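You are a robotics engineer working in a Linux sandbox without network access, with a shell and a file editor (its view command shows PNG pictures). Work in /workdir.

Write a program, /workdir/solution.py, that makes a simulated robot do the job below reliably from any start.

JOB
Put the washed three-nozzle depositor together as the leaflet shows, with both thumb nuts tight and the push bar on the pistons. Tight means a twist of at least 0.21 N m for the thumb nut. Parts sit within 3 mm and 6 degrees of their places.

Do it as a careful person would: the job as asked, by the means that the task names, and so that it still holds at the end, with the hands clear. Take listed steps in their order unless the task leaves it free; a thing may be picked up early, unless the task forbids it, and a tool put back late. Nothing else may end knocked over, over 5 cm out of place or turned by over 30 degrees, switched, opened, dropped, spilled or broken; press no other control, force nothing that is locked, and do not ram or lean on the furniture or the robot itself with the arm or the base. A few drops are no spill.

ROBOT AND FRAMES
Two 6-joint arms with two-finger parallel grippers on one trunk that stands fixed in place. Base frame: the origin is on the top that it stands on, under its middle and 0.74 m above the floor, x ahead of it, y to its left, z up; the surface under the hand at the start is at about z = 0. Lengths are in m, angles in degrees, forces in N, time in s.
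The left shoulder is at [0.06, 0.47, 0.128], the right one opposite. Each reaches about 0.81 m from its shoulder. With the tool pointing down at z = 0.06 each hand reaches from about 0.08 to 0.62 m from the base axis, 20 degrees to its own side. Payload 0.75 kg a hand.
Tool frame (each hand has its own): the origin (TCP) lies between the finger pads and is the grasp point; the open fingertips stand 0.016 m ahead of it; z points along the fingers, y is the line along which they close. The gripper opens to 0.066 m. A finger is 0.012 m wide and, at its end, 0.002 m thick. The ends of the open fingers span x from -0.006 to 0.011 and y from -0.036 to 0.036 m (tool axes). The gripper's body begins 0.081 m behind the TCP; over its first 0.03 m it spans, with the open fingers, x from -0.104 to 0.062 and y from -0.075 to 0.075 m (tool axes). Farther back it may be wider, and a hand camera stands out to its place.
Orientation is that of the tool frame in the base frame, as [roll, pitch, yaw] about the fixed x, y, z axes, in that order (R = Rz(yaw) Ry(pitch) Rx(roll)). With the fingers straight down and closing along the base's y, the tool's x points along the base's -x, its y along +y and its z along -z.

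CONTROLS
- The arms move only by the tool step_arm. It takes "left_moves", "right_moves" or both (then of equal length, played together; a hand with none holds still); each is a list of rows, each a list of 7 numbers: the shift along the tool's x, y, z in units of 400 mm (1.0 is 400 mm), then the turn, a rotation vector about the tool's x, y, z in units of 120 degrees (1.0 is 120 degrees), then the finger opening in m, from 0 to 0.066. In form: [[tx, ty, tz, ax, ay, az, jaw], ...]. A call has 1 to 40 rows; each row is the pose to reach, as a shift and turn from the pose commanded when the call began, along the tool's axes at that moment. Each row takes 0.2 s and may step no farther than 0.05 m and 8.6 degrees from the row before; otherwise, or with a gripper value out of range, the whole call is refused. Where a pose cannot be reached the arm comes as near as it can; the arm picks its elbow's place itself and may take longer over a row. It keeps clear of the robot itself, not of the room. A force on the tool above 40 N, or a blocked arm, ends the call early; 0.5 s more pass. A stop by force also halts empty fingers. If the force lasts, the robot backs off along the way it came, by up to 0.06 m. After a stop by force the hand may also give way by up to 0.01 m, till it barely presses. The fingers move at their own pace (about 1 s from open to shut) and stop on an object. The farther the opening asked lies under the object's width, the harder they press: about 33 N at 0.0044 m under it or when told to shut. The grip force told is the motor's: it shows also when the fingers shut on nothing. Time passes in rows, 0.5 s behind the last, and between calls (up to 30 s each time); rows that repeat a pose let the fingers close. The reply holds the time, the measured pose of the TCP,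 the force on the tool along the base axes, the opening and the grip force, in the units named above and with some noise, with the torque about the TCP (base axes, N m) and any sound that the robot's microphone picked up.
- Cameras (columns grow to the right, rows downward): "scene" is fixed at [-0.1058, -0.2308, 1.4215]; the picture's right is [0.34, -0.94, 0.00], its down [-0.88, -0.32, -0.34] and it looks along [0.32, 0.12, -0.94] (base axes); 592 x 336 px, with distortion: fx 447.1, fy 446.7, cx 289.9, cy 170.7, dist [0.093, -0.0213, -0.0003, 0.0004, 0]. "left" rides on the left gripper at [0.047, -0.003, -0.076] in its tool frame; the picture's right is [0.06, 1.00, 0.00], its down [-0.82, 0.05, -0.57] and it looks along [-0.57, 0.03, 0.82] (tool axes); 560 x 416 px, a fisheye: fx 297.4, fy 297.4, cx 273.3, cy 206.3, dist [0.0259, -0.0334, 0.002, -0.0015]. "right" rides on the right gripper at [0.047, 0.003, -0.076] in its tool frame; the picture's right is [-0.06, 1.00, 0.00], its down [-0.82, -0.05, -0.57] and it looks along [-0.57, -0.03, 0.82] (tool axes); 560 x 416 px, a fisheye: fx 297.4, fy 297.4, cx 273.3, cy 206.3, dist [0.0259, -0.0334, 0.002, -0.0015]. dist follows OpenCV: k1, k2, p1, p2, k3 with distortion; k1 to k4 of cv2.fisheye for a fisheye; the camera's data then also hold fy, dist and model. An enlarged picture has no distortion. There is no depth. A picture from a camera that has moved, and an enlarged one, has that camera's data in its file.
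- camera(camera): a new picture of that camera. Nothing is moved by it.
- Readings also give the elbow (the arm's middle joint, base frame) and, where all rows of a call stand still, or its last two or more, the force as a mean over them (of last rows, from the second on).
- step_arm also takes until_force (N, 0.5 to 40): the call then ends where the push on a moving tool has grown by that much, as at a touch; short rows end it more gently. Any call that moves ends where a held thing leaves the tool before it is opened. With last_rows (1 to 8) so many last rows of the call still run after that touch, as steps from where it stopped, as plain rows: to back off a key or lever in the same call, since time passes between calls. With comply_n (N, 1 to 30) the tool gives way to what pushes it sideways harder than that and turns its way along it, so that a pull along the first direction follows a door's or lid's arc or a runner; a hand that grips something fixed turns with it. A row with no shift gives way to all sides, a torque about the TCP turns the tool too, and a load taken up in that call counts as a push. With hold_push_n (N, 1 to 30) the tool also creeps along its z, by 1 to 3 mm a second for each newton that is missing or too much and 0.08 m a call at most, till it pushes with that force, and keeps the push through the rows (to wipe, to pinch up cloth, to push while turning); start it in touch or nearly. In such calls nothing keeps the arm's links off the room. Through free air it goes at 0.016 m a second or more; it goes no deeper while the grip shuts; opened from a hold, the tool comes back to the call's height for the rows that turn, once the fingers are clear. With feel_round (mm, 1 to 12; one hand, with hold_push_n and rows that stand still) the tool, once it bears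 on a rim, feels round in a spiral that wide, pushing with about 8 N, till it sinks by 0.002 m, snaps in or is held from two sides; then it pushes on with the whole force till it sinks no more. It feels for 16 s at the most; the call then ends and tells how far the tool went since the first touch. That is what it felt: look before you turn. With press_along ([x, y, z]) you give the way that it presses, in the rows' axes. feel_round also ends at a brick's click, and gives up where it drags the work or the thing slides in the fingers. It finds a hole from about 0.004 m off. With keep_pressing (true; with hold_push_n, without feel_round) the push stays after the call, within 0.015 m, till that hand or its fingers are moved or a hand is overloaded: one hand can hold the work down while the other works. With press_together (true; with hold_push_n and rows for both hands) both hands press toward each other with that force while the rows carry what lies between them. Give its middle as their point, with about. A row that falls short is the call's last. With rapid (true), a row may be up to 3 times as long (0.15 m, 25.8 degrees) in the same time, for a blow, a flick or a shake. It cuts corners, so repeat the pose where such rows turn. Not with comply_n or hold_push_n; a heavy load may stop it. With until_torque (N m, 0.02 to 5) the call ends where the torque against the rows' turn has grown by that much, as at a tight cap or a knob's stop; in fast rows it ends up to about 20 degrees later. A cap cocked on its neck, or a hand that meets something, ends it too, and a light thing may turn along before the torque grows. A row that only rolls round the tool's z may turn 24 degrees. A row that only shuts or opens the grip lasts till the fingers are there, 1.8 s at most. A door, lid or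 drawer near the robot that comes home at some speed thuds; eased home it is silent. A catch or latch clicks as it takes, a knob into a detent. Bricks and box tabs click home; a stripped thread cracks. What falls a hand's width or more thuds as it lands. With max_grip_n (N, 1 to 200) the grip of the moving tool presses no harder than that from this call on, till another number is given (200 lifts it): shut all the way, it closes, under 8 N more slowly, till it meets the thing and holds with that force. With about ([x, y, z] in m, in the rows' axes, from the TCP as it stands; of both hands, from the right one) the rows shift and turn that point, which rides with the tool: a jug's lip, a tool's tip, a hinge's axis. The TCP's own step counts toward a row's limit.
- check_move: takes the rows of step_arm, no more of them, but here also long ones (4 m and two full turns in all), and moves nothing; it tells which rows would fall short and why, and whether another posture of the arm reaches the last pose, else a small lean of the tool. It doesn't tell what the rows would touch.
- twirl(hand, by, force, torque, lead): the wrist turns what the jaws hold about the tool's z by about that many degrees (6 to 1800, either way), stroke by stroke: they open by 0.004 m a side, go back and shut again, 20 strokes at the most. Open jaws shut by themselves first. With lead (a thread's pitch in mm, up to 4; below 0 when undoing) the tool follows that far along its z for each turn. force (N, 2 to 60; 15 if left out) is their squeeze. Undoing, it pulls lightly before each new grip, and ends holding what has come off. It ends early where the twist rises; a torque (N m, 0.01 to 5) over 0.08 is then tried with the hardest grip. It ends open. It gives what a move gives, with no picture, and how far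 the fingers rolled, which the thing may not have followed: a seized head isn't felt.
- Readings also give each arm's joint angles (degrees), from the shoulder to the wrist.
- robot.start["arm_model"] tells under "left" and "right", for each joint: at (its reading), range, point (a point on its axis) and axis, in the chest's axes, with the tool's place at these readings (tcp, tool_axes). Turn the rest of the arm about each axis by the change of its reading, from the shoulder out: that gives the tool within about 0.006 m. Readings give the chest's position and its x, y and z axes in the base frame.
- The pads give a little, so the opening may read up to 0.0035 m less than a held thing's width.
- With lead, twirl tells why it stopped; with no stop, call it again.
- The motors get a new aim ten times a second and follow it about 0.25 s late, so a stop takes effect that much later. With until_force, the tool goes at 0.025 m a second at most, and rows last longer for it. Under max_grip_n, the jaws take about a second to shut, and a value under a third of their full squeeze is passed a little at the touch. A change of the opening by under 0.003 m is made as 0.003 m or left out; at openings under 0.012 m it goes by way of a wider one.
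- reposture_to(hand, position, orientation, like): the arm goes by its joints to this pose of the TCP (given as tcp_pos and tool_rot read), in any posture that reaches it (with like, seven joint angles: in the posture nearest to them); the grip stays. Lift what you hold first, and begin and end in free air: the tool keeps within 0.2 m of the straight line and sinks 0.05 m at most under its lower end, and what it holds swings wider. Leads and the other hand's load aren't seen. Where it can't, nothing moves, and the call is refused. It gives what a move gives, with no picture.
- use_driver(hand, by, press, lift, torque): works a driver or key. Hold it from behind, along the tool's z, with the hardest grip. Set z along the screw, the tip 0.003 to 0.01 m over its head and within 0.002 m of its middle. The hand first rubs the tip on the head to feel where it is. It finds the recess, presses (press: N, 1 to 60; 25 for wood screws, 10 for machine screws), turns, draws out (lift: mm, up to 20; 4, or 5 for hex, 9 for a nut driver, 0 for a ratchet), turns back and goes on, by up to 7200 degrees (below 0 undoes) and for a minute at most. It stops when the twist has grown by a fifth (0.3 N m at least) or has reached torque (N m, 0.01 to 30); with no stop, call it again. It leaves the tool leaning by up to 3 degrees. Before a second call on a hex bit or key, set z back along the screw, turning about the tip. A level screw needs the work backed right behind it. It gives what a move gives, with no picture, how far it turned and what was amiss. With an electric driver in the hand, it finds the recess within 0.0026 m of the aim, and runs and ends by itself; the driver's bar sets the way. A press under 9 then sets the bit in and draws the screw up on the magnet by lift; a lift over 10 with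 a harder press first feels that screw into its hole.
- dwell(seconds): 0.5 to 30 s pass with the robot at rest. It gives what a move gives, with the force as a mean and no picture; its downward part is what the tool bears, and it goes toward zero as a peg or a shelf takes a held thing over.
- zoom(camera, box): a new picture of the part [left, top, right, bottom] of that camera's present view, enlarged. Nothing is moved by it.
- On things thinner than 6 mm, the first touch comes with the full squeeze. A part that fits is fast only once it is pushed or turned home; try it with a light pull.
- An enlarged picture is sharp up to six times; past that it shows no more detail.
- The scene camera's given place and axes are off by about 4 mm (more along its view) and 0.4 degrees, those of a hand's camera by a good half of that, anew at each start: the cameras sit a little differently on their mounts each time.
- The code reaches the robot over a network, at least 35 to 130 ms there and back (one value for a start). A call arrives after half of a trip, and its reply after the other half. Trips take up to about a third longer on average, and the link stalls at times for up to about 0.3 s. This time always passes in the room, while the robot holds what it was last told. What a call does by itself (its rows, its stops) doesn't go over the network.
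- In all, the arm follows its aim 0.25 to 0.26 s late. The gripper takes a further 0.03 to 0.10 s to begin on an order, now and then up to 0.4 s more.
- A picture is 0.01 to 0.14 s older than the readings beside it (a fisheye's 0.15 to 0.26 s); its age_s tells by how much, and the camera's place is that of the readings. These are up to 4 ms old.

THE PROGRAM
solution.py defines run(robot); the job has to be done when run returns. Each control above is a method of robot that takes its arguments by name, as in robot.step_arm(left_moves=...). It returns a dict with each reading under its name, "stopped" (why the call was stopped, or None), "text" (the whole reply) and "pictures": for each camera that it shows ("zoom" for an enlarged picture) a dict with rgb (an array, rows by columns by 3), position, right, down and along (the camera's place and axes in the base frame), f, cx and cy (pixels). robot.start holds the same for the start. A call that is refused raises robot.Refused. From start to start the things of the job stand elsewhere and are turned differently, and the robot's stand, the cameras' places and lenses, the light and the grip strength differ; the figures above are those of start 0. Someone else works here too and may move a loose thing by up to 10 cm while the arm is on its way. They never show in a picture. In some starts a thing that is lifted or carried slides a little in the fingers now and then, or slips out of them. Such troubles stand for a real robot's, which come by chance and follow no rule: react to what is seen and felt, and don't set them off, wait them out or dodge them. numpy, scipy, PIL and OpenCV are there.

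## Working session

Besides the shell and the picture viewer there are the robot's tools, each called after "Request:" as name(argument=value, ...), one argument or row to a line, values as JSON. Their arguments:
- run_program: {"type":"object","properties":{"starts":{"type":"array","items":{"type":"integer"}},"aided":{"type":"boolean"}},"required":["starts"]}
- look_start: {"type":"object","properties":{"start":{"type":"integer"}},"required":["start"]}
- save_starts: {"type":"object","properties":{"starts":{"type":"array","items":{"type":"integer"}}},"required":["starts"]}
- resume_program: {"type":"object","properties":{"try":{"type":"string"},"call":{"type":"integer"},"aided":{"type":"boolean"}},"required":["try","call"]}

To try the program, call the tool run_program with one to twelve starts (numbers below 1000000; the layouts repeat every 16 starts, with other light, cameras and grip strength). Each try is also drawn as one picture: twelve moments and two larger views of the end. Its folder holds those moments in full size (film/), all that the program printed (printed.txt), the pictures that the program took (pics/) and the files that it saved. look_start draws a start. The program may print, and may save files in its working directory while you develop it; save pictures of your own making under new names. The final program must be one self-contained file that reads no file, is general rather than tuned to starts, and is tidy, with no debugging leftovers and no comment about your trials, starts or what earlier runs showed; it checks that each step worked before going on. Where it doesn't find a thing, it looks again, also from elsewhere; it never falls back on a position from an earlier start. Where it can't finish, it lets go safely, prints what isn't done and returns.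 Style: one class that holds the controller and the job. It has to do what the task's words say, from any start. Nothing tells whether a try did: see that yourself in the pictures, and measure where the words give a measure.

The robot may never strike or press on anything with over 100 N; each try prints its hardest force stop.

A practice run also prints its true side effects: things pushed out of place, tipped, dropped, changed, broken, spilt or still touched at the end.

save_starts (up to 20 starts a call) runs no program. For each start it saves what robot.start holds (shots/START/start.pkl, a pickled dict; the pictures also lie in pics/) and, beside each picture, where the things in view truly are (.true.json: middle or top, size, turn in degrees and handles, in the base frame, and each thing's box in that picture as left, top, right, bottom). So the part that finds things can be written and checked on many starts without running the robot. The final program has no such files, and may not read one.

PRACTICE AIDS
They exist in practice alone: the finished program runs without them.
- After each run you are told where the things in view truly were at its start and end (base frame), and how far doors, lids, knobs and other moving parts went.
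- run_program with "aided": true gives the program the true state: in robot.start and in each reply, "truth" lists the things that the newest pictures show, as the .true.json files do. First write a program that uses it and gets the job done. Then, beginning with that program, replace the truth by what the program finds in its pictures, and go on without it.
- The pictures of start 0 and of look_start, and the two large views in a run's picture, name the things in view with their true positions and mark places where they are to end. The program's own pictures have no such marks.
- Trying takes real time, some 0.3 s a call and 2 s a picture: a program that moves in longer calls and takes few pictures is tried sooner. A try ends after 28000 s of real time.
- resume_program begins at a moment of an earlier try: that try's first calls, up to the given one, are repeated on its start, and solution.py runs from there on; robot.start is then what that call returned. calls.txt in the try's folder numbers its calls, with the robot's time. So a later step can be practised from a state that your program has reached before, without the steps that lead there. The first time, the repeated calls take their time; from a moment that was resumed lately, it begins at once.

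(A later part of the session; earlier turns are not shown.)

```bash
cd /workdir && cat dev/g_core.py
```

```text
# ---------------------------------------------------------------- the controller and the job

PILLARS = shape("robot", [np.zeros((0, 17))], [solid(cone(45, 0, 45, 700))] + [
    solid(cone(r, 0, r, z, (60, y))) for y in (-470, 470) for r, z in ((112, 22), (70, 160))])
MODEL_ERROR = spread_of(0.2, 0.1)
DRIFT = spread_of(1.2, 0.25)
LANDMARKS = LEFT_DRAINER.name, RIGHT_DRAINER.name, FRAME.name
SEEN, WELL_SEEN = 0.36, 0.52


class DepositorJob:
    """One Kalman filter holds the errors of the arms and cameras and the poses of all things.

    A thing's pose is kept in its parent's axes: the world's, a tool's or the frame's.
    """

    def __init__(self, robot):
        self.robot = robot
        self.rng = np.random.default_rng(0)
        self.covariance = np.zeros((0, 0))
        self.nodes, self.things = [], []
        self.left, self.right = self.arms = [self.new_arm(name, robot.start) for name in ("left", "right")]
        self.at_rest = True

    # ------------------------------------------------------------ what is where

    def new_slot(self, covariance):
        start = len(self.covariance)
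        self.covariance = np.pad(self.covariance, (0, len(covariance)))
        self.covariance[start:, start:] = covariance
        return slice(start, len(self.covariance))

    def new_node(self, form, T, covariance, parent=None):
        self.nodes.append(Record(slot=self.new_slot(covariance), form=form, pose=T, parent=parent, seated=False))
        return self.nodes[-1]

    def new_arm(self, name, start):
        """Its errors are the joints' offsets, their sag under load, and a drift of the tool that is left over."""
        offsets, sag = np.array([1.3, 1.5, 1.5, 3, 2.5, 2.5]) * DEG, np.array([0, 0.1, 0.15, 0.5, 0.5, 0]) * DEG
        picture = start["pictures"][name]
        arm = Record(name=name, slot=self.new_slot(np.diag(np.r_[offsets ** 2, sag ** 2, np.diag(DRIFT)])), errors=np.zeros(18),
                     shoulder=np.add(start["chest position"], start["arm_model"][name]["point"][1]),
                     lag=np.zeros(6), jaw=WIDE_OPEN * MM, held=None, lens=picture)
        self.read(arm, start)
        arm.q_seen = arm.aim = arm.q
        arm.mount = inverse(linkage(arm.shoulder, arm.q).tool) @ camera_pose(picture)
        arm.camera = self.new_node(None, arm.mount, spread_of(2.5, 0.3), arm)
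        arm.hand = self.new_node(hand_shape(WIDE_OPEN), np.eye(4), np.zeros((6, 6)), arm)
        return arm

    def new_thing(self, form, T, covariance):
        self.things.append(self.new_node(form, T, covariance))
        return self.things[-1]

    def assume(self, thing, T, covariance, parent=None):
        """Forget what was known of a thing and take it to be at T in its parent's axes."""
        thing.pose, thing.parent = T, parent
        self.covariance[thing.slot], self.covariance[:, thing.slot] = 0, 0
        self.covariance[thing.slot, thing.slot] = covariance

    def true_joints(self, arm, q):
        return q + arm.errors[:6] + arm.errors[6:12] * gravity_torques(arm.shoulder, linkage(arm.shoulder, q))

    def joints(self, arm, T):
        """What the joints read when the tool is truly at T."""
        q = joints_for(arm.shoulder, poses(T[..., :3, 3] - arm.errors[12:15], turn(-arm.errors[15:]) @ T[..., :3, :3]))
        beyond = q[..., 2:3] < KINK + 1e-6
        return np.where(beyond, q, 2 * q - self.true_joints(arm, q))

    def located(self, node):
        """The world pose of a tool or a thing, and how it steps with the filter's state."""
        rates = np.zeros((6, len(self.covariance)))
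        if hasattr(node, "shoulder"):
            links = linkage(node.shoulder, self.true_joints(node, node.q))
            pivots = np.array([node.shoulder, node.shoulder, links.elbow] + [links.wrist] * 3)
            jacobian = np.vstack([np.cross(links.axes, links.tool[:3, 3] - pivots).T, links.axes.T])
            rates[:, node.slot] = np.hstack([jacobian, jacobian * gravity_torques(node.shoulder, links), np.eye(6)])
            return nudged(links.tool, node.errors[12:]), rates
        outer, rates = (np.eye(4), rates) if node.parent is None else self.located(node.parent)
        T = outer @ node.pose
        rates = carried(outer[:3, 3], T[:3, 3]) @ rates
        rates[:, node.slot] += np.kron(np.eye(2), outer[:3, :3])
        return T, rates

    def where(self, node):
        return self.located(node)[0]

    def seen_from(self, arm, thing):
        """The camera's pose, the thing's pose, and how the second steps against the first with the state."""
        (camera, camera_rates), (T, rates) = self.located(arm.camera), self.located(thing)
        return camera, T, rates - carried(camera[:3, 3], T[:3, 3]) @ camera_rates

    def absorb(self, arm, thing, found):
        """Update the filter with a fit of the thing in a picture from this arm."""
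        in_camera = inverse(self.where(arm.camera)) @ found.seen_at
        damping = np.linalg.inv(np.eye(6) + found.information @ MODEL_ERROR)
        information, pull = damping @ found.information, damping @ found.pull
        total = np.zeros(len(self.covariance))
        for _ in range(3):
            camera, T, rates = self.seen_from(arm, thing)
            reach = self.covariance @ rates.T
            gain = reach @ np.linalg.inv(np.eye(6) + information @ rates @ reach)
            change = gain @ (pull + information @ (step_between(T, camera @ in_camera) + rates @ total)) - total
            total += change
            for each in self.arms:
                each.errors += change[each.slot]
            for node in self.nodes:
                node.pose = nudged(node.pose, change[node.slot])
        self.covariance -= gain @ information @ reach.T
        self.covariance = (self.covariance + self.covariance.T) / 2

    # ------------------------------------------------------------ looking

    def view(self, arm, points, margin=0.08):
        """An enlarged picture that holds the points, taken once the arm is still."""
        if not self.at_rest:
            self.take(self.robot.dwell(seconds=0.5))
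            self.at_rest = True
        local = apply(inverse(self.where(arm.camera)), points)
        slopes = local[:, :2] / np.maximum(local[:, 2:], 0.02)
        low, high = np.maximum(slopes.min(axis=0), (-1.3, -1.6)), np.minimum(slopes.max(axis=0), (1.3, 0.8))
        box = zoom_box(arm.lens, (low + high) / 2, np.clip((high - low).max() / 2 + margin, max(0.22, 0.06 / local[:, 2].mean()), 1.1))
        picture = self.robot.zoom(camera=arm.name, box=box)["pictures"]["zoom"]
        arm.q = joints_for(arm.shoulder, camera_pose(picture) @ inverse(arm.mount))
        kept = np.exp(-(np.linalg.norm((arm.q - arm.q_seen) * (1, 1, 1, 0.5, 0.5, 0.3)) / 0.6) ** 2 - 0.002)
        drift = slice(arm.slot.stop - 6, arm.slot.stop)
        self.covariance[drift] *= kept
        self.covariance[:, drift] *= kept
        self.covariance[drift, drift] += (1 - kept ** 2) * DRIFT
        arm.errors[12:] *= kept
        arm.q_seen = arm.q
        arm.hand.form = hand_shape(round(arm.opening / MM))
        return view_of(picture)

    def bodies(self, arm, but=None):
        return [(self.where(node), node.form.solids) for node in self.things + [arm.hand] if node is not but]

    def measure(self, view, arm, thing, slacks=(0,)):
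        """Fit a thing in the view, letting it have shifted by each slack in turn till it fits well.

        Gives how well it fits, or None if too little of it is in sight.
        """
        camera, T, rates = self.seen_from(arm, thing)
        best, bodies = None, self.bodies(arm, thing)
        for slack in slacks:
            loosened = self.covariance.copy()
            loosened[thing.slot, thing.slot] += slack
            found = fit(view, camera, T, rates @ loosened @ rates.T + MODEL_ERROR, thing.form, bodies, self.rng)
            if found and (best is None or found.support > best[0].support + 0.06):
                best = found, loosened
            if best and best[0].support > WELL_SEEN:
                break
        if best and best[0].support > SEEN:
            self.covariance = best[1]
            self.absorb(arm, thing, best[0])
        return best and best[0].support

    def slacks(self, thing):
        """How a thing may have shifted unseen: a little, or a good deal."""
        if thing.parent in self.arms:
            to_origin = carried(thing.grip.pinch, thing.pose[:3, 3])
            slack = to_origin @ spread_of((1, 0.2, 1), (0.4, 1.5, 0.4)) @ to_origin.T
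        elif thing.parent:
            slack = spread_of((0.1, 0.1, 0.5), 0.1)
        elif angle(thing.pose[:3, 2], Z) < 3 * DEG:
            slack = spread_of((1, 1, 0.3), (0.1, 0.1, 0.5))
        else:
            slack = spread_of((1, 1, 0.5), 1.2)
        return 0.25 * slack, 4 * slack, 36 * slack

    def look(self, arm, things, points=None):
        """Take a picture of the things and fit them in turn; tells for each whether it was seen."""
        if points is None:
            points = np.vstack([apply(self.where(thing), thing.form.corners) for thing in things])
        view = self.view(arm, points)
        for landmark in self.things:
            if landmark.form.name in LANDMARKS and landmark not in things and landmark.parent is None:
                self.measure(view, arm, landmark, (0.04 * self.slacks(landmark)[0],))
        return [(self.measure(view, arm, thing, self.slacks(thing)) or 0) > SEEN for thing in things]

    # ------------------------------------------------------------ moving

    def read(self, arm, reply):
        R = Rotation.from_euler("xyz", reply[arm.name + "_tool_rot"], degrees=True).as_matrix()
        arm.q = joints_for(arm.shoulder, pose(reply[arm.name + "_tcp_pos"], R))
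        arm.opening, arm.force = reply[arm.name + "_width"], np.array(reply[arm.name + "_force"])
        arm.twist = abs(R[:, 2] @ reply[arm.name + "_ft_torque"])

    def take(self, reply):
        for arm in self.arms:
            self.read(arm, reply)
        self.at_rest = False
        return reply["stopped"]

    def send(self, arm, moves, **options):
        """Command poses given in the axes of the last command; gives why the arm stopped, if it did."""
        rows = [[*map(float, T[:3, 3] / 0.4), *map(float, turn_vector(T[:3, :3]) / (120 * DEG)), arm.jaw] for T in moves]
        stopped = self.take(self.robot.step_arm(**{arm.name + "_moves": rows}, **options))
        arm.aim = joints_for(arm.shoulder, linkage(arm.shoulder, arm.aim).tool @ moves[-1])
        if stopped:
            arm.aim, arm.lag = arm.q, np.zeros(6)
        return stopped

    def play(self, arm, path, afresh=True, **options):
        """Send the joints through the path, each led by its friction.

        Unless it starts afresh, what the command now lies beyond the arm is kept, as a push or a correction.
        """
        aims, lead, before = [arm.aim if afresh else arm.q + arm.lag], arm.lag, arm.q
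        for q in path:
            moves = np.abs(q - before) > NO_MOVE
            lead = np.where(moves, np.sign(q - before) * friction_lag(arm.shoulder, q), lead)
            before = np.where(moves, q, before)
            aims += rows_between(arm.shoulder, aims[-1], before + lead)
        for first in range(0, len(aims) - 1, 40):
            tools = linkage(arm.shoulder, np.array(aims[first:first + 41])).tool
            stopped = self.send(arm, inverse(tools[0]) @ tools[1:], **options)
            if stopped:
                return stopped
        arm.lag = lead
        return None

    def line(self, arm, goal, step=0.008, **options):
        """Move the tool straight to its true goal."""
        start = self.where(arm)
        way = step_between(start, goal)
        count = int(max(np.linalg.norm(way[:3]) / step, np.linalg.norm(way[3:]) / (3 * DEG))) + 1
        path = self.joints(arm, np.array([nudged(start, way * k / count) for k in range(count + 1)]))
        return self.play(arm, (path[1:] + arm.q - path[0]).clip(LOWEST - 4 * DEG, HIGHEST + 4 * DEG), **options)

    def relax(self, arm):
        """Take the command back to where the arm is, so that it presses on nothing."""
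        arm.lag = np.zeros(6)
        self.play(arm, [arm.q])

    def settle(self, arm, goal, point, tolerance, tries=4):
        """Bring a point of the tool to where the goal has it, within a tolerance along each world axis."""
        for _ in range(tries):
            if (np.abs(apply(goal, point) - apply(self.where(arm), point)) < tolerance).all():
                return True
            self.line(arm, goal, afresh=False)
        return False

    def grip(self, arm, opening, force=200):
        arm.jaw = float(opening)
        self.send(arm, [np.eye(4)], max_grip_n=force)

    def clearance(self, arm, q, balls, extra=0.0, ignore=()):
        """For postures q: the gap to the table and to each thing, in units of the gap that should be kept."""
        centres, sizes = body_balls(arm.shoulder, self.true_joints(arm, q), balls)
        radius, wanted = sizes[:, 0], sizes[:, 1] + extra
        distances = [centres[..., 2], np.where(radius < 0.03, gaps(centres, np.eye(4), PILLARS, 0.09), 1)]
        distances += [gaps(centres, self.where(thing), thing.form, 0.09) for thing in self.things
                      if thing.parent is not arm and thing not in ignore]
        return np.stack([((distance - radius) / wanted).min(axis=-1) for distance in distances], axis=-1)

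    def raised(self, arm, q, level):
        """The posture with the tool lifted to that level, drawn in where the arm is too short for it."""
        T = linkage(arm.shoulder, q).tool
        if T[2, 3] >= level:
            return q
        T[2, 3] = level
        wrist = T[:3, 3] - T[:3, 2] * WRIST_TO_TOOL - arm.shoulder
        room = np.sqrt(max(0.597 ** 2 - wrist[2] ** 2, 0.01))
        T[:2, 3] -= wrist[:2] * max(0, 1 - room / np.linalg.norm(wrist[:2]))
        return joints_for(arm.shoulder, T).clip(LOWEST, HIGHEST)

    def travel(self, arm, goal):
        """Go to a posture over the top of whatever is in the way."""
        balls = hand_balls(round(max(arm.opening, arm.jaw) / MM))
        if arm.held:
            load = balls_of(arm.held.form)
            balls = np.vstack([balls, np.column_stack([apply(arm.held.pose, load[:, :3]), load[:, 3:]])])
        best = None
        for level in (0, 0.1, 0.15, 0.2, 0.25, 0.3, 0.35, 0.4):
            corners = [arm.q, self.raised(arm, arm.q, level), self.raised(arm, goal, level), goal]
            legs = [np.linspace(a, b, 2 + int(np.abs(b - a).max() / (2 * DEG))) for a, b in zip(corners, corners[1:])]
            points = linkage(arm.shoulder, np.vstack(legs)).tool[:, :3, 3]
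            from_ends = np.minimum(*(np.linalg.norm(points - points[k], axis=1) for k in (0, -1)))
            room = self.clearance(arm, np.vstack(legs), balls, np.minimum(0.25 * from_ends, 0.02)[:, None]).min(axis=1)
            score = min(room.min(), room[0], room[-1], 1) - level
            if best is None or score > best[0]:
                best = score, corners
            if room.min() >= min(room[0], room[-1], 1):
                break
        corners = best[1]
        path = [q for a, b in zip(corners, corners[1:]) if np.abs(b - a).max() > 0 for q in eased(a, b, arm.shoulder)]
        stopped = self.play(arm, path) if path else None
        if stopped:
            raise RuntimeError(f"the {arm.name} arm was stopped on its way: {stopped}")
```

```bash
cd /workdir && cat dev/h_moves.py dev/x_lib.py dev/x_6.py dev/z_dev.py
```

```text
    # ------------------------------------------------------------ choosing grips

    def holds(self, arm, form, T, grips, rise, ignore=()):
        """Costs, by spin and grip, of holding a part at T, of lifting it by rise and of backing off from it."""
        tools = T @ spins_of(form)[:, None] @ np.array([grip.tool for grip in grips])
        back = -tools[..., :3, 2] * np.array([grip.back for grip in grips])[:, None]
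        stages = np.stack([poses(tools[..., :3, 3] + shift, tools[..., :3, :3]) for shift in (0, back / 2, back, Z * rise)])
        q = self.joints(arm, stages)
        cost = strain(q).max(axis=0) + np.where(np.abs(q - q[0]).max(axis=(0, -1)) > 0.8, np.inf, 0)
        fine = np.isfinite(cost)
        if fine.any():
            room = self.clearance(arm, q[:3, fine], hand_balls(grips[0].opening / MM), ignore=ignore).min(axis=0)
            cost[fine] += np.where(room.min(axis=-1) < 0.3, np.inf, 0.4 * ((2.5 - room).clip(0) ** 2).sum(axis=-1))
        return cost, tools

    def stances(self, thing):
        """The poses that a thing may be said to have: a barrel is the same either way up."""
        T = self.where(thing)
        if not thing.form.round:
            return [T]
        flipped = [axial_pose(T[:3, 3] + T[:3, 2] * thing.form.height, -T[:3, 2])] if thing.form is BARREL else []
        return [axial_pose(T[:3, 3], T[:3, 2])] + flipped

    def pick_options(self, arm, thing, grips):
        """For each grip, the cheapest way to take the thing with it."""
        options = []
        for stance in self.stances(thing):
            cost, tools = self.holds(arm, thing.form, stance, grips, 0.04)
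            options.append([Record(cost=cost[:, k].min() + grip.cost, arm=arm, grip=grip, stance=stance,
                                   tool=tools[cost[:, k].argmin(), k]) for k, grip in enumerate(grips)])
        return [min(ways, key=lambda way: way.cost) for ways in zip(*options)]

    # ------------------------------------------------------------ picking and placing

    def pick(self, thing, plan):
        """Take the thing as planned; False if it has moved since, or is not in the hand afterwards."""
        arm, grip = plan.arm, plan.grip
        self.assume(thing, plan.stance, self.covariance[thing.slot, thing.slot] + self.slacks(thing)[1])
        self.grip(arm, grip.opening)
        for back in (grip.back + 0.025, grip.back):
            q = self.joints(arm, plan.tool @ pose(-Z * back))
            if np.isfinite(strain(q)):
                break
        self.travel(arm, q)
        if not self.look(arm, [thing])[0]:
            return False
        goal = self.following(thing.form, plan.stance, self.where(thing), plan.tool)
        if np.linalg.norm(apply(goal, grip.pinch) - apply(plan.tool, grip.pinch)) > 0.012:
            return False
        self.line(arm, goal @ pose(-Z * (grip.back - 0.004)))
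        self.settle(arm, goal @ pose(-Z * (grip.back - 0.004)), grip.pinch, 2.5 * MM)
        self.line(arm, goal @ pose(-Z * 0.004))
        self.settle(arm, goal, grip.pinch, 1.0 * MM)
        self.grip(arm, 0)
        if abs(arm.opening - grip.width + 2 * MM) > 4 * MM:
            self.grip(arm, grip.opening)
            self.line(arm, goal @ pose(-Z * grip.back))
            return False
        arm.held, thing.grip = thing, grip
        in_hand = squeezed(thing.form, inverse(self.where(arm)) @ self.where(thing), grip)
        self.assume(thing, in_hand, np.zeros((6, 6)), arm)
        self.covariance[thing.slot, thing.slot] = 2 * self.slacks(thing)[1] + spread_of(0.3, 0.5)
        return True

    @staticmethod
    def following(form, old, new, tool):
        """Where a tool pose goes when the part that it holds goes from old to new, a round part without spinning."""
        R = swing(old[:3, 2], new[:3, 2]) @ old[:3, :3] if form.round else new[:3, :3]
        return pose(new[:3, 3], R) @ inverse(old) @ tool

    def tool_for(self, arm, target, near):
        """The tool pose, close to a planned one, that brings the held part to the target."""
        form, planned = arm.held.form, near @ arm.held.pose
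        if not form.round and planned[:3, 0] @ target[:3, 0] < 0:
            target = target @ flat_pose(0, 0, np.pi)
        return self.following(form, planned, target, near)

    def offset(self, thing, seat):
        """A thing's pose in the axes of a seat on the frame."""
        return inverse(self.where(self.frame) @ seat) @ self.where(thing)

    def lower(self, arm, seat, near, entry, push=8.0):
        """Take the held part down till it bears, steering it only while it is above its entry; gives its height."""
        thing, stalls, sliding = arm.held, 0, None
        while stalls < 3:
            height = self.offset(thing, seat)[2, 3]
            if height < -3 * MM:
                break
            step = np.clip(0.3 * min(height, abs(height - entry)), 3.5 * MM, 10 * MM)
            goal = shifted(self.where(arm), -Z * step)
            if height > entry:
                goal = self.tool_for(arm, self.where(self.frame) @ pose(Z * (height - step)) @ seat, near)
            if self.line(arm, goal, afresh=False):
                break
            self.trace(arm, seat)
            stalls = stalls + 1 if height - self.offset(thing, seat)[2, 3] < 0.8 * MM else 0
            sliding = arm.force[2] if sliding is None else min(sliding, arm.force[2])
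            if stalls and arm.force[2] > max(sliding, 4) + push:
                break
        return self.offset(thing, seat)[2, 3]

    def feel(self, arm, radius):
        """Feel round with the held part for the hole under it."""
        self.relax(arm)
        down = -self.where(arm)[2, :3]
        self.send(arm, [np.eye(4)] * 3, hold_push_n=8, feel_round=radius, press_along=[*map(float, down)])

    def roll(self, arm, by, step=23 * DEG, axis=0.0, lead=0.0, **options):
        """Turn the wrist about a line along the tool's z, at x = axis, advancing by lead for each turn."""
        while abs(by) > 1e-6:
            part = np.clip(by, -min(170 * DEG, 39 * step), min(170 * DEG, 39 * step))
            angles = np.linspace(0, part, 2 + int(abs(part) / step))[1:]
            stopped = self.send(arm, poses(X * axis + Z * lead * angles[:, None] / (2 * np.pi), about(Z, angles)) @ pose(-X * axis), **options)
            if stopped:
                return stopped
            by -= part
        return None

    def take_nut(self, arm, nut, roll, axis, force):
        """Shut the fingers on a nut that is on its stud, at that roll of the wrist; False if it isn't there."""
        self.grip(arm, 40 * MM)
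        self.roll(arm, roll - arm.aim[5])
        self.loosen(self.frame, spread_of((1, 1, 0), (0, 0, 0.5)))
        if not all(self.look(arm, [self.frame, nut], apply(self.where(nut), box((-0.04, 0.04), (-0.04, 0.04), (-0.02, 0.02))))):
            return False
        R = self.where(arm)[:3, :3]
        goal = pose(apply(self.where(nut), (0, 0, NUT_GRIP)), swing(R[:, 2], -Z) @ R) @ pose(-X * axis)
        self.line(arm, goal)
        self.settle(arm, goal, np.zeros(3), np.array([0.6, 0.6, 1]) * MM)
        self.grip(arm, 0, force)
        return 24 * MM < arm.opening < 32 * MM

    def loosen(self, thing, slack):
        self.covariance[thing.slot, thing.slot] += slack
def plan(s,arm,thing,target,rise,ignore=()):
    grips=GRIPS[thing.form.name]; picks=s.pick_options(arm,thing,grips); cost,tools=s.holds(arm,thing.form,target,grips,rise,ignore=[thing,*ignore])
    k=int(np.argmin([p.cost+cost[:,i].min() for i,p in enumerate(picks)])); p=picks[k]; p.end=tools[cost[:,k].argmin(),k]
    s.say('plan',thing.form.name,'tilt',np.degrees(angle(p.grip.tool[:3,2],-Z)).round(),'pinch',apply(p.grip.tool,p.grip.pinch)*1e3,'cost',round(p.cost,2),round(cost[:,k].min(),2))
    assert np.isfinite(p.cost+cost[:,k].min()); return p
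def lift(s,arm,h): s.line(arm,shifted(s.where(arm),Z*h)); s.say('lifted; width',arm.opening,'force',arm.force)
def hover(s,arm,p,parent,seat,entry,also=(),span=.05):
    thing=arm.held; target=lambda h:s.tool_for(arm,s.where(parent)@pose(Z*h)@seat,p.end)
    s.travel(arm,s.joints(arm,target(entry+0.02))); foot=thing.pose[:3,3]
    pts=lambda:np.vstack([apply(s.where(thing),thing.form.corners),apply(s.where(parent)@seat,box((-span,span),(-span,span),(entry,)))])
    s.look(arm,[parent,*also,thing],pts()); s.line(arm,target(entry+0.008)); s.settle(arm,target(entry+0.006),foot,np.array([1,1,2.5])*MM)
    s.look(arm,[parent,*also,thing],pts()); foot=thing.pose[:3,3]; s.settle(arm,target(entry+0.004),foot,np.array([1,1,2.5])*MM)
    rel=lambda:(inverse(s.where(parent)@seat)@s.where(thing))
    s.say('in hand',step_between(inverse(p.grip.tool),thing.pose)[:3]*1e3,'at',rel()[:3,3]*1e3,'tilt',angle(rel()[:3,2],Z)/DEG); return target,rel
def put(s,arm,p,parent,seat,entry,also=(),span=.05,push=8):
    hover(s,arm,p,parent,seat,entry,also,span); h=s.lower(arm,seat,p.end,entry,push); s.say('lowered to',h*1e3); return h
def release(s,arm,p,parent,seat):
    thing=arm.held; s.relax(arm); s.grip(arm,p.grip.opening); arm.held=None; thing.seated=True
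    s.assume(thing,seat,spread_of((.6,.6,.5),1),parent); s.line(arm,s.where(arm)@pose(-Z*p.grip.back)); s.look(arm,[parent,thing],np.vstack([apply(s.where(thing),box((-.05,.05),(-.05,.05),(0,thing.form.height))),apply(s.where(thing),thing.form.corners)])); s.say(s.versus(thing),'| local',(thing.pose[:3,3]-seat[:3,3])*1e3)
def fetch(s,arm,t,frame,seat,entry,ignore=()):
    p=plan(s,arm,t,s.where(frame)@seat,entry+.02,ignore); ok=s.pick(t,p); s.say('pick',ok,arm.opening); assert ok; lift(s,arm,0.04); return p
def run(robot):
    s=Dev(robot)
    try: main(s)
    except Exception: log(traceback.format_exc()); s.flush()

def run_down(s,arm,t,gap):
    while t.pose[2,3]-.15>gap+.0001:
        by=min(320*DEG,(t.pose[2,3]-.15-gap)/PITCH*2*np.pi); ok=s.take_nut(arm,t,-160*DEG,1.2*MM,10); assert ok
        q0=arm.q[5]; p0=s.where(arm)[:3,3]; r=s.roll(arm,by,lead=PITCH,until_torque=.15); s.say('nut z',t.pose[2,3]*1e3-150,s.versus(t)[-40:],'w',arm.opening,'moved',(s.where(arm)[:3,3]-p0)*1e3,'twist',arm.twist,r)
        t.pose=shifted(t.pose,-Z*(arm.q[5]-q0)/2/np.pi*PITCH); s.loosen(t,spread_of((0,0,.1),0))
        if r: break
def over(s,arm,t):
    T=pose(apply(s.where(t),(0,0,NUT_GRIP+.03)),DOWN); q=s.joints(arm,T); q[5]=-160*DEG; s.grip(arm,.044); s.travel(arm,q); s.look(arm,[s.frame,t],apply(s.where(t),box((-0.04, 0.04), (-0.04, 0.04), (-0.02, 0.02))))
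    T=s.where(arm); s.settle(arm,pose(apply(s.where(t),(0,0,NUT_GRIP+.02)),T[:3,:3]),np.zeros(3),.002); s.line(arm,pose(apply(s.where(t),(0,0,NUT_GRIP)),T[:3,:3]))
def off(s,arm): s.relax(arm); s.grip(arm,.044); s.line(arm,shifted(s.where(arm),Z*.03))
def tighten(s,arm,t,upto):
    for k in range(3):
        assert s.take_nut(arm,t,-160*DEG,3.4*MM,200); q0=arm.q[5]
        r=s.roll(arm,300*DEG,step=6*DEG,axis=3.4*MM,lead=PITCH,until_torque=.1); s.say('turned',(arm.q[5]-q0)/DEG,'twist',arm.twist,'w',arm.opening,r); t.pose=shifted(t.pose,-Z*(arm.q[5]-q0)/2/np.pi*PITCH)
        if r: break
    tr=[]
    for j in range(14):
        s.roll(arm,3*DEG,axis=3.4*MM); tr.append(f"q{arm.q[5]/DEG:.1f} aim{arm.aim[5]/DEG:.1f} tz{arm.twist:.2f} w{arm.opening*1e3:.1f}")
        if arm.twist>upto: break
    log('  ',' | '.join(tr)); log([s.robot.dwell(seconds=1)['left_ft_torque'][2] for k in range(3)]); off(s,arm)
def main(s):
    s.load('/workdir/runs/016_start2/onstud.pkl'); L,R=s.left,s.right; frame=s.frame=of(s,FRAME)[0]; plate=of(s,PLATE)[0]; A=L.held; L.held=None
    for a in s.arms: a.aim=a.q; a.lag=np.zeros(6)
    frame.form=joined(FRAME,PLATE,flat_pose(*plate.pose[:2,3],yaw_of(plate.pose),.142),True); s.things.remove(plate)
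    s.assume(A,pose((STUDS[0]*MM,0,.1509)),spread_of((.2,.2,.3),.3),frame); s.loosen(frame,spread_of((2,2,0),(0,0,1))); off(s,L); s.look(L,[frame,A]); s.say(s.versus(A))
    t=[n for n in of(s,NUT) if n is not A][0]; seat=pose((STUDS[1]*MM,0,0.150))
    p=fetch(s,L,t,frame,seat,0.021); h=put(s,L,p,frame,seat,0.021,span=.03,push=4)
    if h>.012: s.feel(L,2); s.say('felt',s.offset(t,seat)[:3,3]*1e3)
    assert s.offset(t,seat)[2,3]<.012
    s.grip(L,.046); L.held=None; s.line(L,s.where(L)@pose(-Z*.025)); s.assume(t,seat@pose(Z*THREAD),spread_of((.2,.2,.4),.3),frame); over(s,L,t); run_down(s,L,t,.0004); s.save('down.pkl')
    tighten(s,L,t,.2); s.say(s.versus(t))
    for n in (A,t,A): over(s,L,n); tighten(s,L,n,.36); s.say(s.versus(n))
    aim(s,L,.25,.45); s.save()


# ================================================================ development only
import pickle, os, time, traceback
np.set_printoptions(suppress=True, linewidth=200, precision=2)
SHAPES={'depositor frame':FRAME,'depositor nozzle':NOZZLE,'depositor barrel':BARREL,'depositor piston':PISTON,'clamp plate':PLATE,'push bar':BAR,'thumb nut':NUT,'barrel drainer':LEFT_DRAINER,'piston drainer':RIGHT_DRAINER,'depositor leaflet':LEAFLET}
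def true_pose(t):
    R=turn(Z*t['yaw']*DEG)@turn(X*t['tilt']*DEG); return pose(np.array(t['centre'])-R[:,2]*t['size'][2]/2,R)
LOG=open('log.txt','w')
def log(*a,**k): print(*a,file=LOG,flush=True)
class Spy:
    def __init__(s,r): s.r=r; s.start=r.start; s.Refused=r.Refused; s.n=0; s.last=r.start; s.truth=r.start.get('truth'); s.clock=0
    def __getattr__(s,name):
        def call(**k):
            s.n+=1; out=getattr(s.r,name)(**k); s.last=out; s.clock=out.get('clock',s.clock)
            if out.get('pictures'): s.picture=list(out['pictures'].values())[0]; s.truth=out.get('truth')
            if out.get('stopped') or 'sound' in out['text'] or 'short' in out['text'] or name=='twirl':
                log(f'  [{s.n}] {name}:',' | '.join(l for l in out['text'].split('\n') if not l.startswith(('left_','right_','chest','left joints','right joints','clock','truth')))[:600])
            return out
        return call
class Dev(DepositorJob):
    def __init__(s,robot):
        s.shot=None; s.t0=time.time(); s.cpu0=time.process_time(); os.makedirs('v',exist_ok=True)
        if 'scene' in (robot.start.get('pictures') or {}): super().__init__(Spy(robot))
        else: s.robot=Spy(robot)
    def say(s,*a): log(f'[{s.robot.n} t{s.robot.clock:.0f} r{time.time()-s.t0:.0f} c{time.process_time()-s.cpu0:.0f}]',*a,flush=True)
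    def flush(s):
        if s.shot is None: return
        n,arm,v,p,items,cam,notes=s.shot; s.shot=None
        im=p['rgb'].copy(); bodies=[(T,f.solids) for T,f in items]
        for T,f in items:
            at=project(v,cam,apply(T,f.edges[visible_edges(v,cam,T,f.edges,bodies,pitch=6,most=500),:3]))[0]
            for x,y in at: cv2.circle(im,(int(x*16),int(y*16)),12,(0,255,0),-1,cv2.LINE_AA,4)
        cv2.imwrite(f'v/{n:04d}.jpg',im[...,::-1],[1,85])
        pickle.dump(dict({k:x for k,x in p.items() if k!='rgb'},n=n,hand=arm,items=[(T,f.name) for T,f in items],cam=cam,truth=s.robot.truth,**s.extra,jpg=cv2.imencode('.jpg',p['rgb'][...,::-1],[1,96])[1]),open(f'v/{n:04d}.pkl','wb'))
        log(f'  view {n} {arm} f{v.f:.0f}',' '.join(notes),flush=True)
    def note_view(s,arm,text=None):
        n,a,v,p,_,_,notes=s.shot
        s.shot=(n,a,v,p,[(s.where(t),t.form) for t in s.things+[arm.hand]],s.where(arm.camera),notes+([text] if text else []))
        s.extra=dict(q=arm.q,errors=arm.errors.copy(),opening=arm.opening,tool=s.where(arm),mount=arm.camera.pose,held=arm.held and arm.held.form.name)
    def view(s,arm,*a,**k):
        s.flush(); v=super().view(arm,*a,**k); s.shot=(s.robot.n,arm.name,v,s.robot.picture,None,None,[]); s.note_view(arm); return v
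    def take(s,reply): s.flush(); return super().take(reply)
    def measure(s,view,arm,thing,*a,**k):
        rel=lambda: inverse(s.where(arm.camera))@s.where(thing)
        before=rel(); r=super().measure(view,arm,thing,*a,**k); after=rel()
        if r is not None and s.shot and s.shot[2] is view:
            rot=angle(before[:3,2],after[:3,2]) if thing.form.round else np.linalg.norm(step_between(before,after)[3:])
            s.note_view(arm,f'{thing.form.name[:8]}:{r:.2f}({np.linalg.norm(after[:3,3]-before[:3,3])*1e3:.1f},{rot/DEG:.1f})')
        return r
    def versus(s,thing):
        T=s.where(thing); c=T[:3,3]+T[:3,2]*thing.form.height/2
        ts=[t for t in s.robot.truth or [] if t['name'] in SHAPES and SHAPES[t['name']].name==thing.form.name]
        if not ts: return ''
        t=min(ts,key=lambda t:np.linalg.norm(c-t['centre'])); return f"{thing.form.name} est {c*1e3} tilt {angle(T[:3,2],Z)/DEG:.1f} yaw {yaw_of(T)/DEG:.1f} true {t['centre']} tilt {t['tilt']} yaw {t['yaw']}"
    def save(s,name='state.pkl'):
        s.flush(); d={k:v for k,v in s.__dict__.items() if k not in('robot','shot','t0','cpu0')}
        P=pickle.Pickler(open(name,'wb')); P.persistent_id=lambda o: 'Record' if o is Record else o.name if isinstance(o,Record) and hasattr(o,'edges') and (o.name=='hand' or o in SHAPES.values()) else None; P.dump(d); s.say('saved',name)
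    def load(s,name):
        U=type('U',(pickle.Unpickler,),{'find_class':lambda u,m,n:Record if n in('SimpleNamespace','Record') else pickle.Unpickler.find_class(u,m,n)})(open(name,'rb')); U.persistent_load=lambda n:Record if n=='Record' else {f.name:f for f in list(SHAPES.values())+[hand_shape(66)]}[n]; s.__dict__.update(U.load()); s.take(s.robot.start)
    def trace(s,arm,seat): LOG.write('(%.1f %.1f %.1f|%d %d %d) '%(*s.offset(arm.held,seat)[:3,3]*1e3,*arm.force))
def aim(s,arm,x,y,z=0.3,yaw=0,pitch=0):
    T=pose((x,y,z),turn(Z*yaw*DEG)@turn(-Y*pitch*DEG)@DOWN); s.travel(arm,s.joints(arm,T))
def of(s,form): return [t for t in s.things if t.form.name==form.name]
```

Request:
resume_program(
  try="019_start2",
  call=383,
  aided=true,
)

```text
start 2: the program ran to its end; ended at 543 s after 38 calls; force stops 0; side effects: dep nut is still touched; picture: runs/020_start2/film.png
truly, at the start (base frame, m): depositor frame middle [0.253, 0.025, 0.086], turned -76.0 degrees; depositor nozzle middle [0.328, 0.362, 0.04], turned -90.0 degrees; depositor barrel middle [0.502, 0.367, 0.019], turned -91.0 degrees; depositor piston middle [0.439, -0.135, 0.074], turned -77.0 degrees; depositor nozzle middle [0.328, 0.3, 0.04], turned -90.0 degrees; depositor barrel middle [0.442, 0.292, 0.048], turned 24.0 degrees; depositor piston middle [0.383, -0.466, 0.011], turned -8.0 degrees; depositor nozzle middle [0.328, 0.238, 0.04], turned -90.0 degrees; depositor barrel middle [0.268, 0.202, 0.048], turned 59.0 degrees; depositor piston middle [0.439, -0.363, 0.074], turned -164.0 degrees; clamp plate middle [0.268, -0.25, 0.024], turned -90.0 degrees; push bar middle [0.344, -0.25, 0.027], turned -90.0 degrees; thumb nut middle [0.219, 0.334, 0.01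], turned 109.0 degrees; thumb nut middle [0.449, 0.217, 0.017], turned -92.0 degrees; piston drainer middle [0.34, -0.25, 0.01], turned -90.0 degrees; depositor leaflet middle [0.611, 0.051, 0.133], turned -89.0 degrees
truly, at the end (base frame, m): depositor frame middle [0.24, 0.028, 0.086], turned -136.0 degrees; depositor nozzle middle [0.28, 0.067, 0.054], turned -150.0 degrees; depositor barrel middle [0.28, 0.067, 0.102], turned 47.0 degrees; depositor piston middle [0.439, -0.135, 0.074], turned -77.0 degrees; depositor nozzle middle [0.24, 0.028, 0.054], turned -135.0 degrees; depositor barrel middle [0.241, 0.028, 0.102], turned -38.0 degrees; depositor piston middle [0.383, -0.466, 0.011], turned -8.0 degrees; depositor nozzle middle [0.2, -0.01, 0.054], turned -45.0 degrees; depositor barrel middle [0.2, -0.011, 0.102], turned -23.0 degrees; depositor piston middle [0.439, -0.363, 0.074], turned -164.0 degrees; clamp plate middle [0.24, 0.028, 0.146], turned -137.0 degrees; push bar middle [0.344, -0.25, 0.027], turned -90.0 degrees; thumb nut middle [0.314, 0.099, 0.159], turned -59.0 degrees; thumb nut middle [0.169, -0.05, 0.179], turned -144.0 degrees; piston drainer middle [0.34, -0.25, 0.01], turned -90.0 degrees; barrel drainer middle [0.34, 0.301, 0.024], turned -90.0 degrees
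```

```bash
cd /workdir && cat runs/020_start2/log.txt; ls runs/020_start2/v
```

```text
[5 t489 r8 c0] thumb nut est [312.42  97.95 159.18] tilt 0.1 yaw -136.0 true [0.314, 0.099, 0.159] tilt 0 yaw -59.0
[5 t489 r9 c0] plan thumb nut tilt 15.0 pinch [ 0.  0. 11.] cost 0.08 0.0
  view 5 left f300 barrel d:0.63(1.8,0.2) frame:0.64(1.4,0.8) thumb nu:0.59(1.0,0.2)
  view 9 left f642 barrel d:0.84(1.5,0.2) thumb nu:0.82(1.1,0.0)
[18 t506 r24 c1] pick True 0.0267
[19 t508 r27 c1] lifted; width 0.0267 force [ 0.6 -0.1 -9.9]
  view 22 left f466 piston d:0.85(3.4,0.4) frame:0.73(1.8,0.4) thumb nu:0.84(2.3,0.2)
  view 29 left f473 piston d:0.87(0.2,0.0) frame:0.72(0.2,0.1) thumb nu:0.84(0.2,0.2)
[33 t522 r48 c1] in hand [2.41 0.14 2.68] at [ 1.32 -0.4  24.06] tilt 0.2946335411718713
(-0.7 0.1 22.8|0 -3 5) (-0.4 0.7 21.2|2 -7 14) (-0.2 1.1 21.1|4 -11 19) [36 t525 r53 c1] lowered to 21.138049136868702
[38 t543 r116 c1] felt [ 3.75  7.61 19.48]
Traceback (most recent call last):
  File "solution.py", line 1228, in run
    try: main(s)
         ~~~~^^^
  File "solution.py", line 1259, in main
    assert s.offset(t,seat)[2,3]<.012
           ^^^^^^^^^^^^^^^^^^^^^^^^^^
AssertionError

0005.jpg
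0005.pkl
0009.jpg
0009.pkl
0022.jpg
0022.pkl
0029.jpg
0029.pkl
```

```bash
cd /workdir && tail -8 runs/020_start2/calls.txt | cut -c1-700; ls runs/020_start2 runs/020_start2/film; python3 dev/v.py 020_start2 22,29 2 560; cat dev/v.py
```

```text
414 520.9 s step_arm
415 521.7 s step_arm
416 522.5 s step_arm
417 523.3 s step_arm
418 524.1 s step_arm
419 524.9 s step_arm
420 525.6 s step_arm
421 543.2 s step_arm
runs/020_start2:
calls.txt
film
film.png
log.txt
pics
printed.txt
solution.py
v

runs/020_start2/film:
00_382s.png
01_403s.png
02_403s.png
03_426s.png
04_449s.png
05_449s.png
06_474s.png
07_474s.png
08_499s.png
09_526s.png
10_526s.png
11_543s.png
# python3 dev/v.py RUN n1,n2,.. [cols] [size] [raw]
import sys,cv2,glob,pickle,numpy as np
run=glob.glob(f'/workdir/runs/{sys.argv[1]}*')[0]; cols=int(sys.argv[3]) if len(sys.argv)>3 else 3; size=int(sys.argv[4]) if len(sys.argv)>4 else 420
ns=sorted(int(f[-8:-4]) for f in glob.glob(run+'/v/*.jpg'))
a=sys.argv[2]; ns=ns if a=='all' else ns[int(a):] if a[0]=='-' else [n for n in ns if int(a.split(':')[0])<=n<=int(a.split(':')[1])] if ':' in a else [int(x) for x in a.split(',')]
ims=[]
for n in ns:
    im=cv2.imdecode(pickle.load(open(f'{run}/v/{n:04d}.pkl','rb'))['jpg'],1) if len(sys.argv)>5 else cv2.imread(f'{run}/v/{n:04d}.jpg')
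    im=cv2.resize(im,(size,size),interpolation=cv2.INTER_AREA); cv2.putText(im,str(n),(4,16),0,0.6,(0,255,255),2); ims.append(im)
ims+=[0*ims[0]]*(-len(ims)%cols)
cv2.imwrite('/workdir/pics/s.png',np.vstack([np.hstack(ims[i:i+cols]) for i in range(0,len(ims),cols)]))
```

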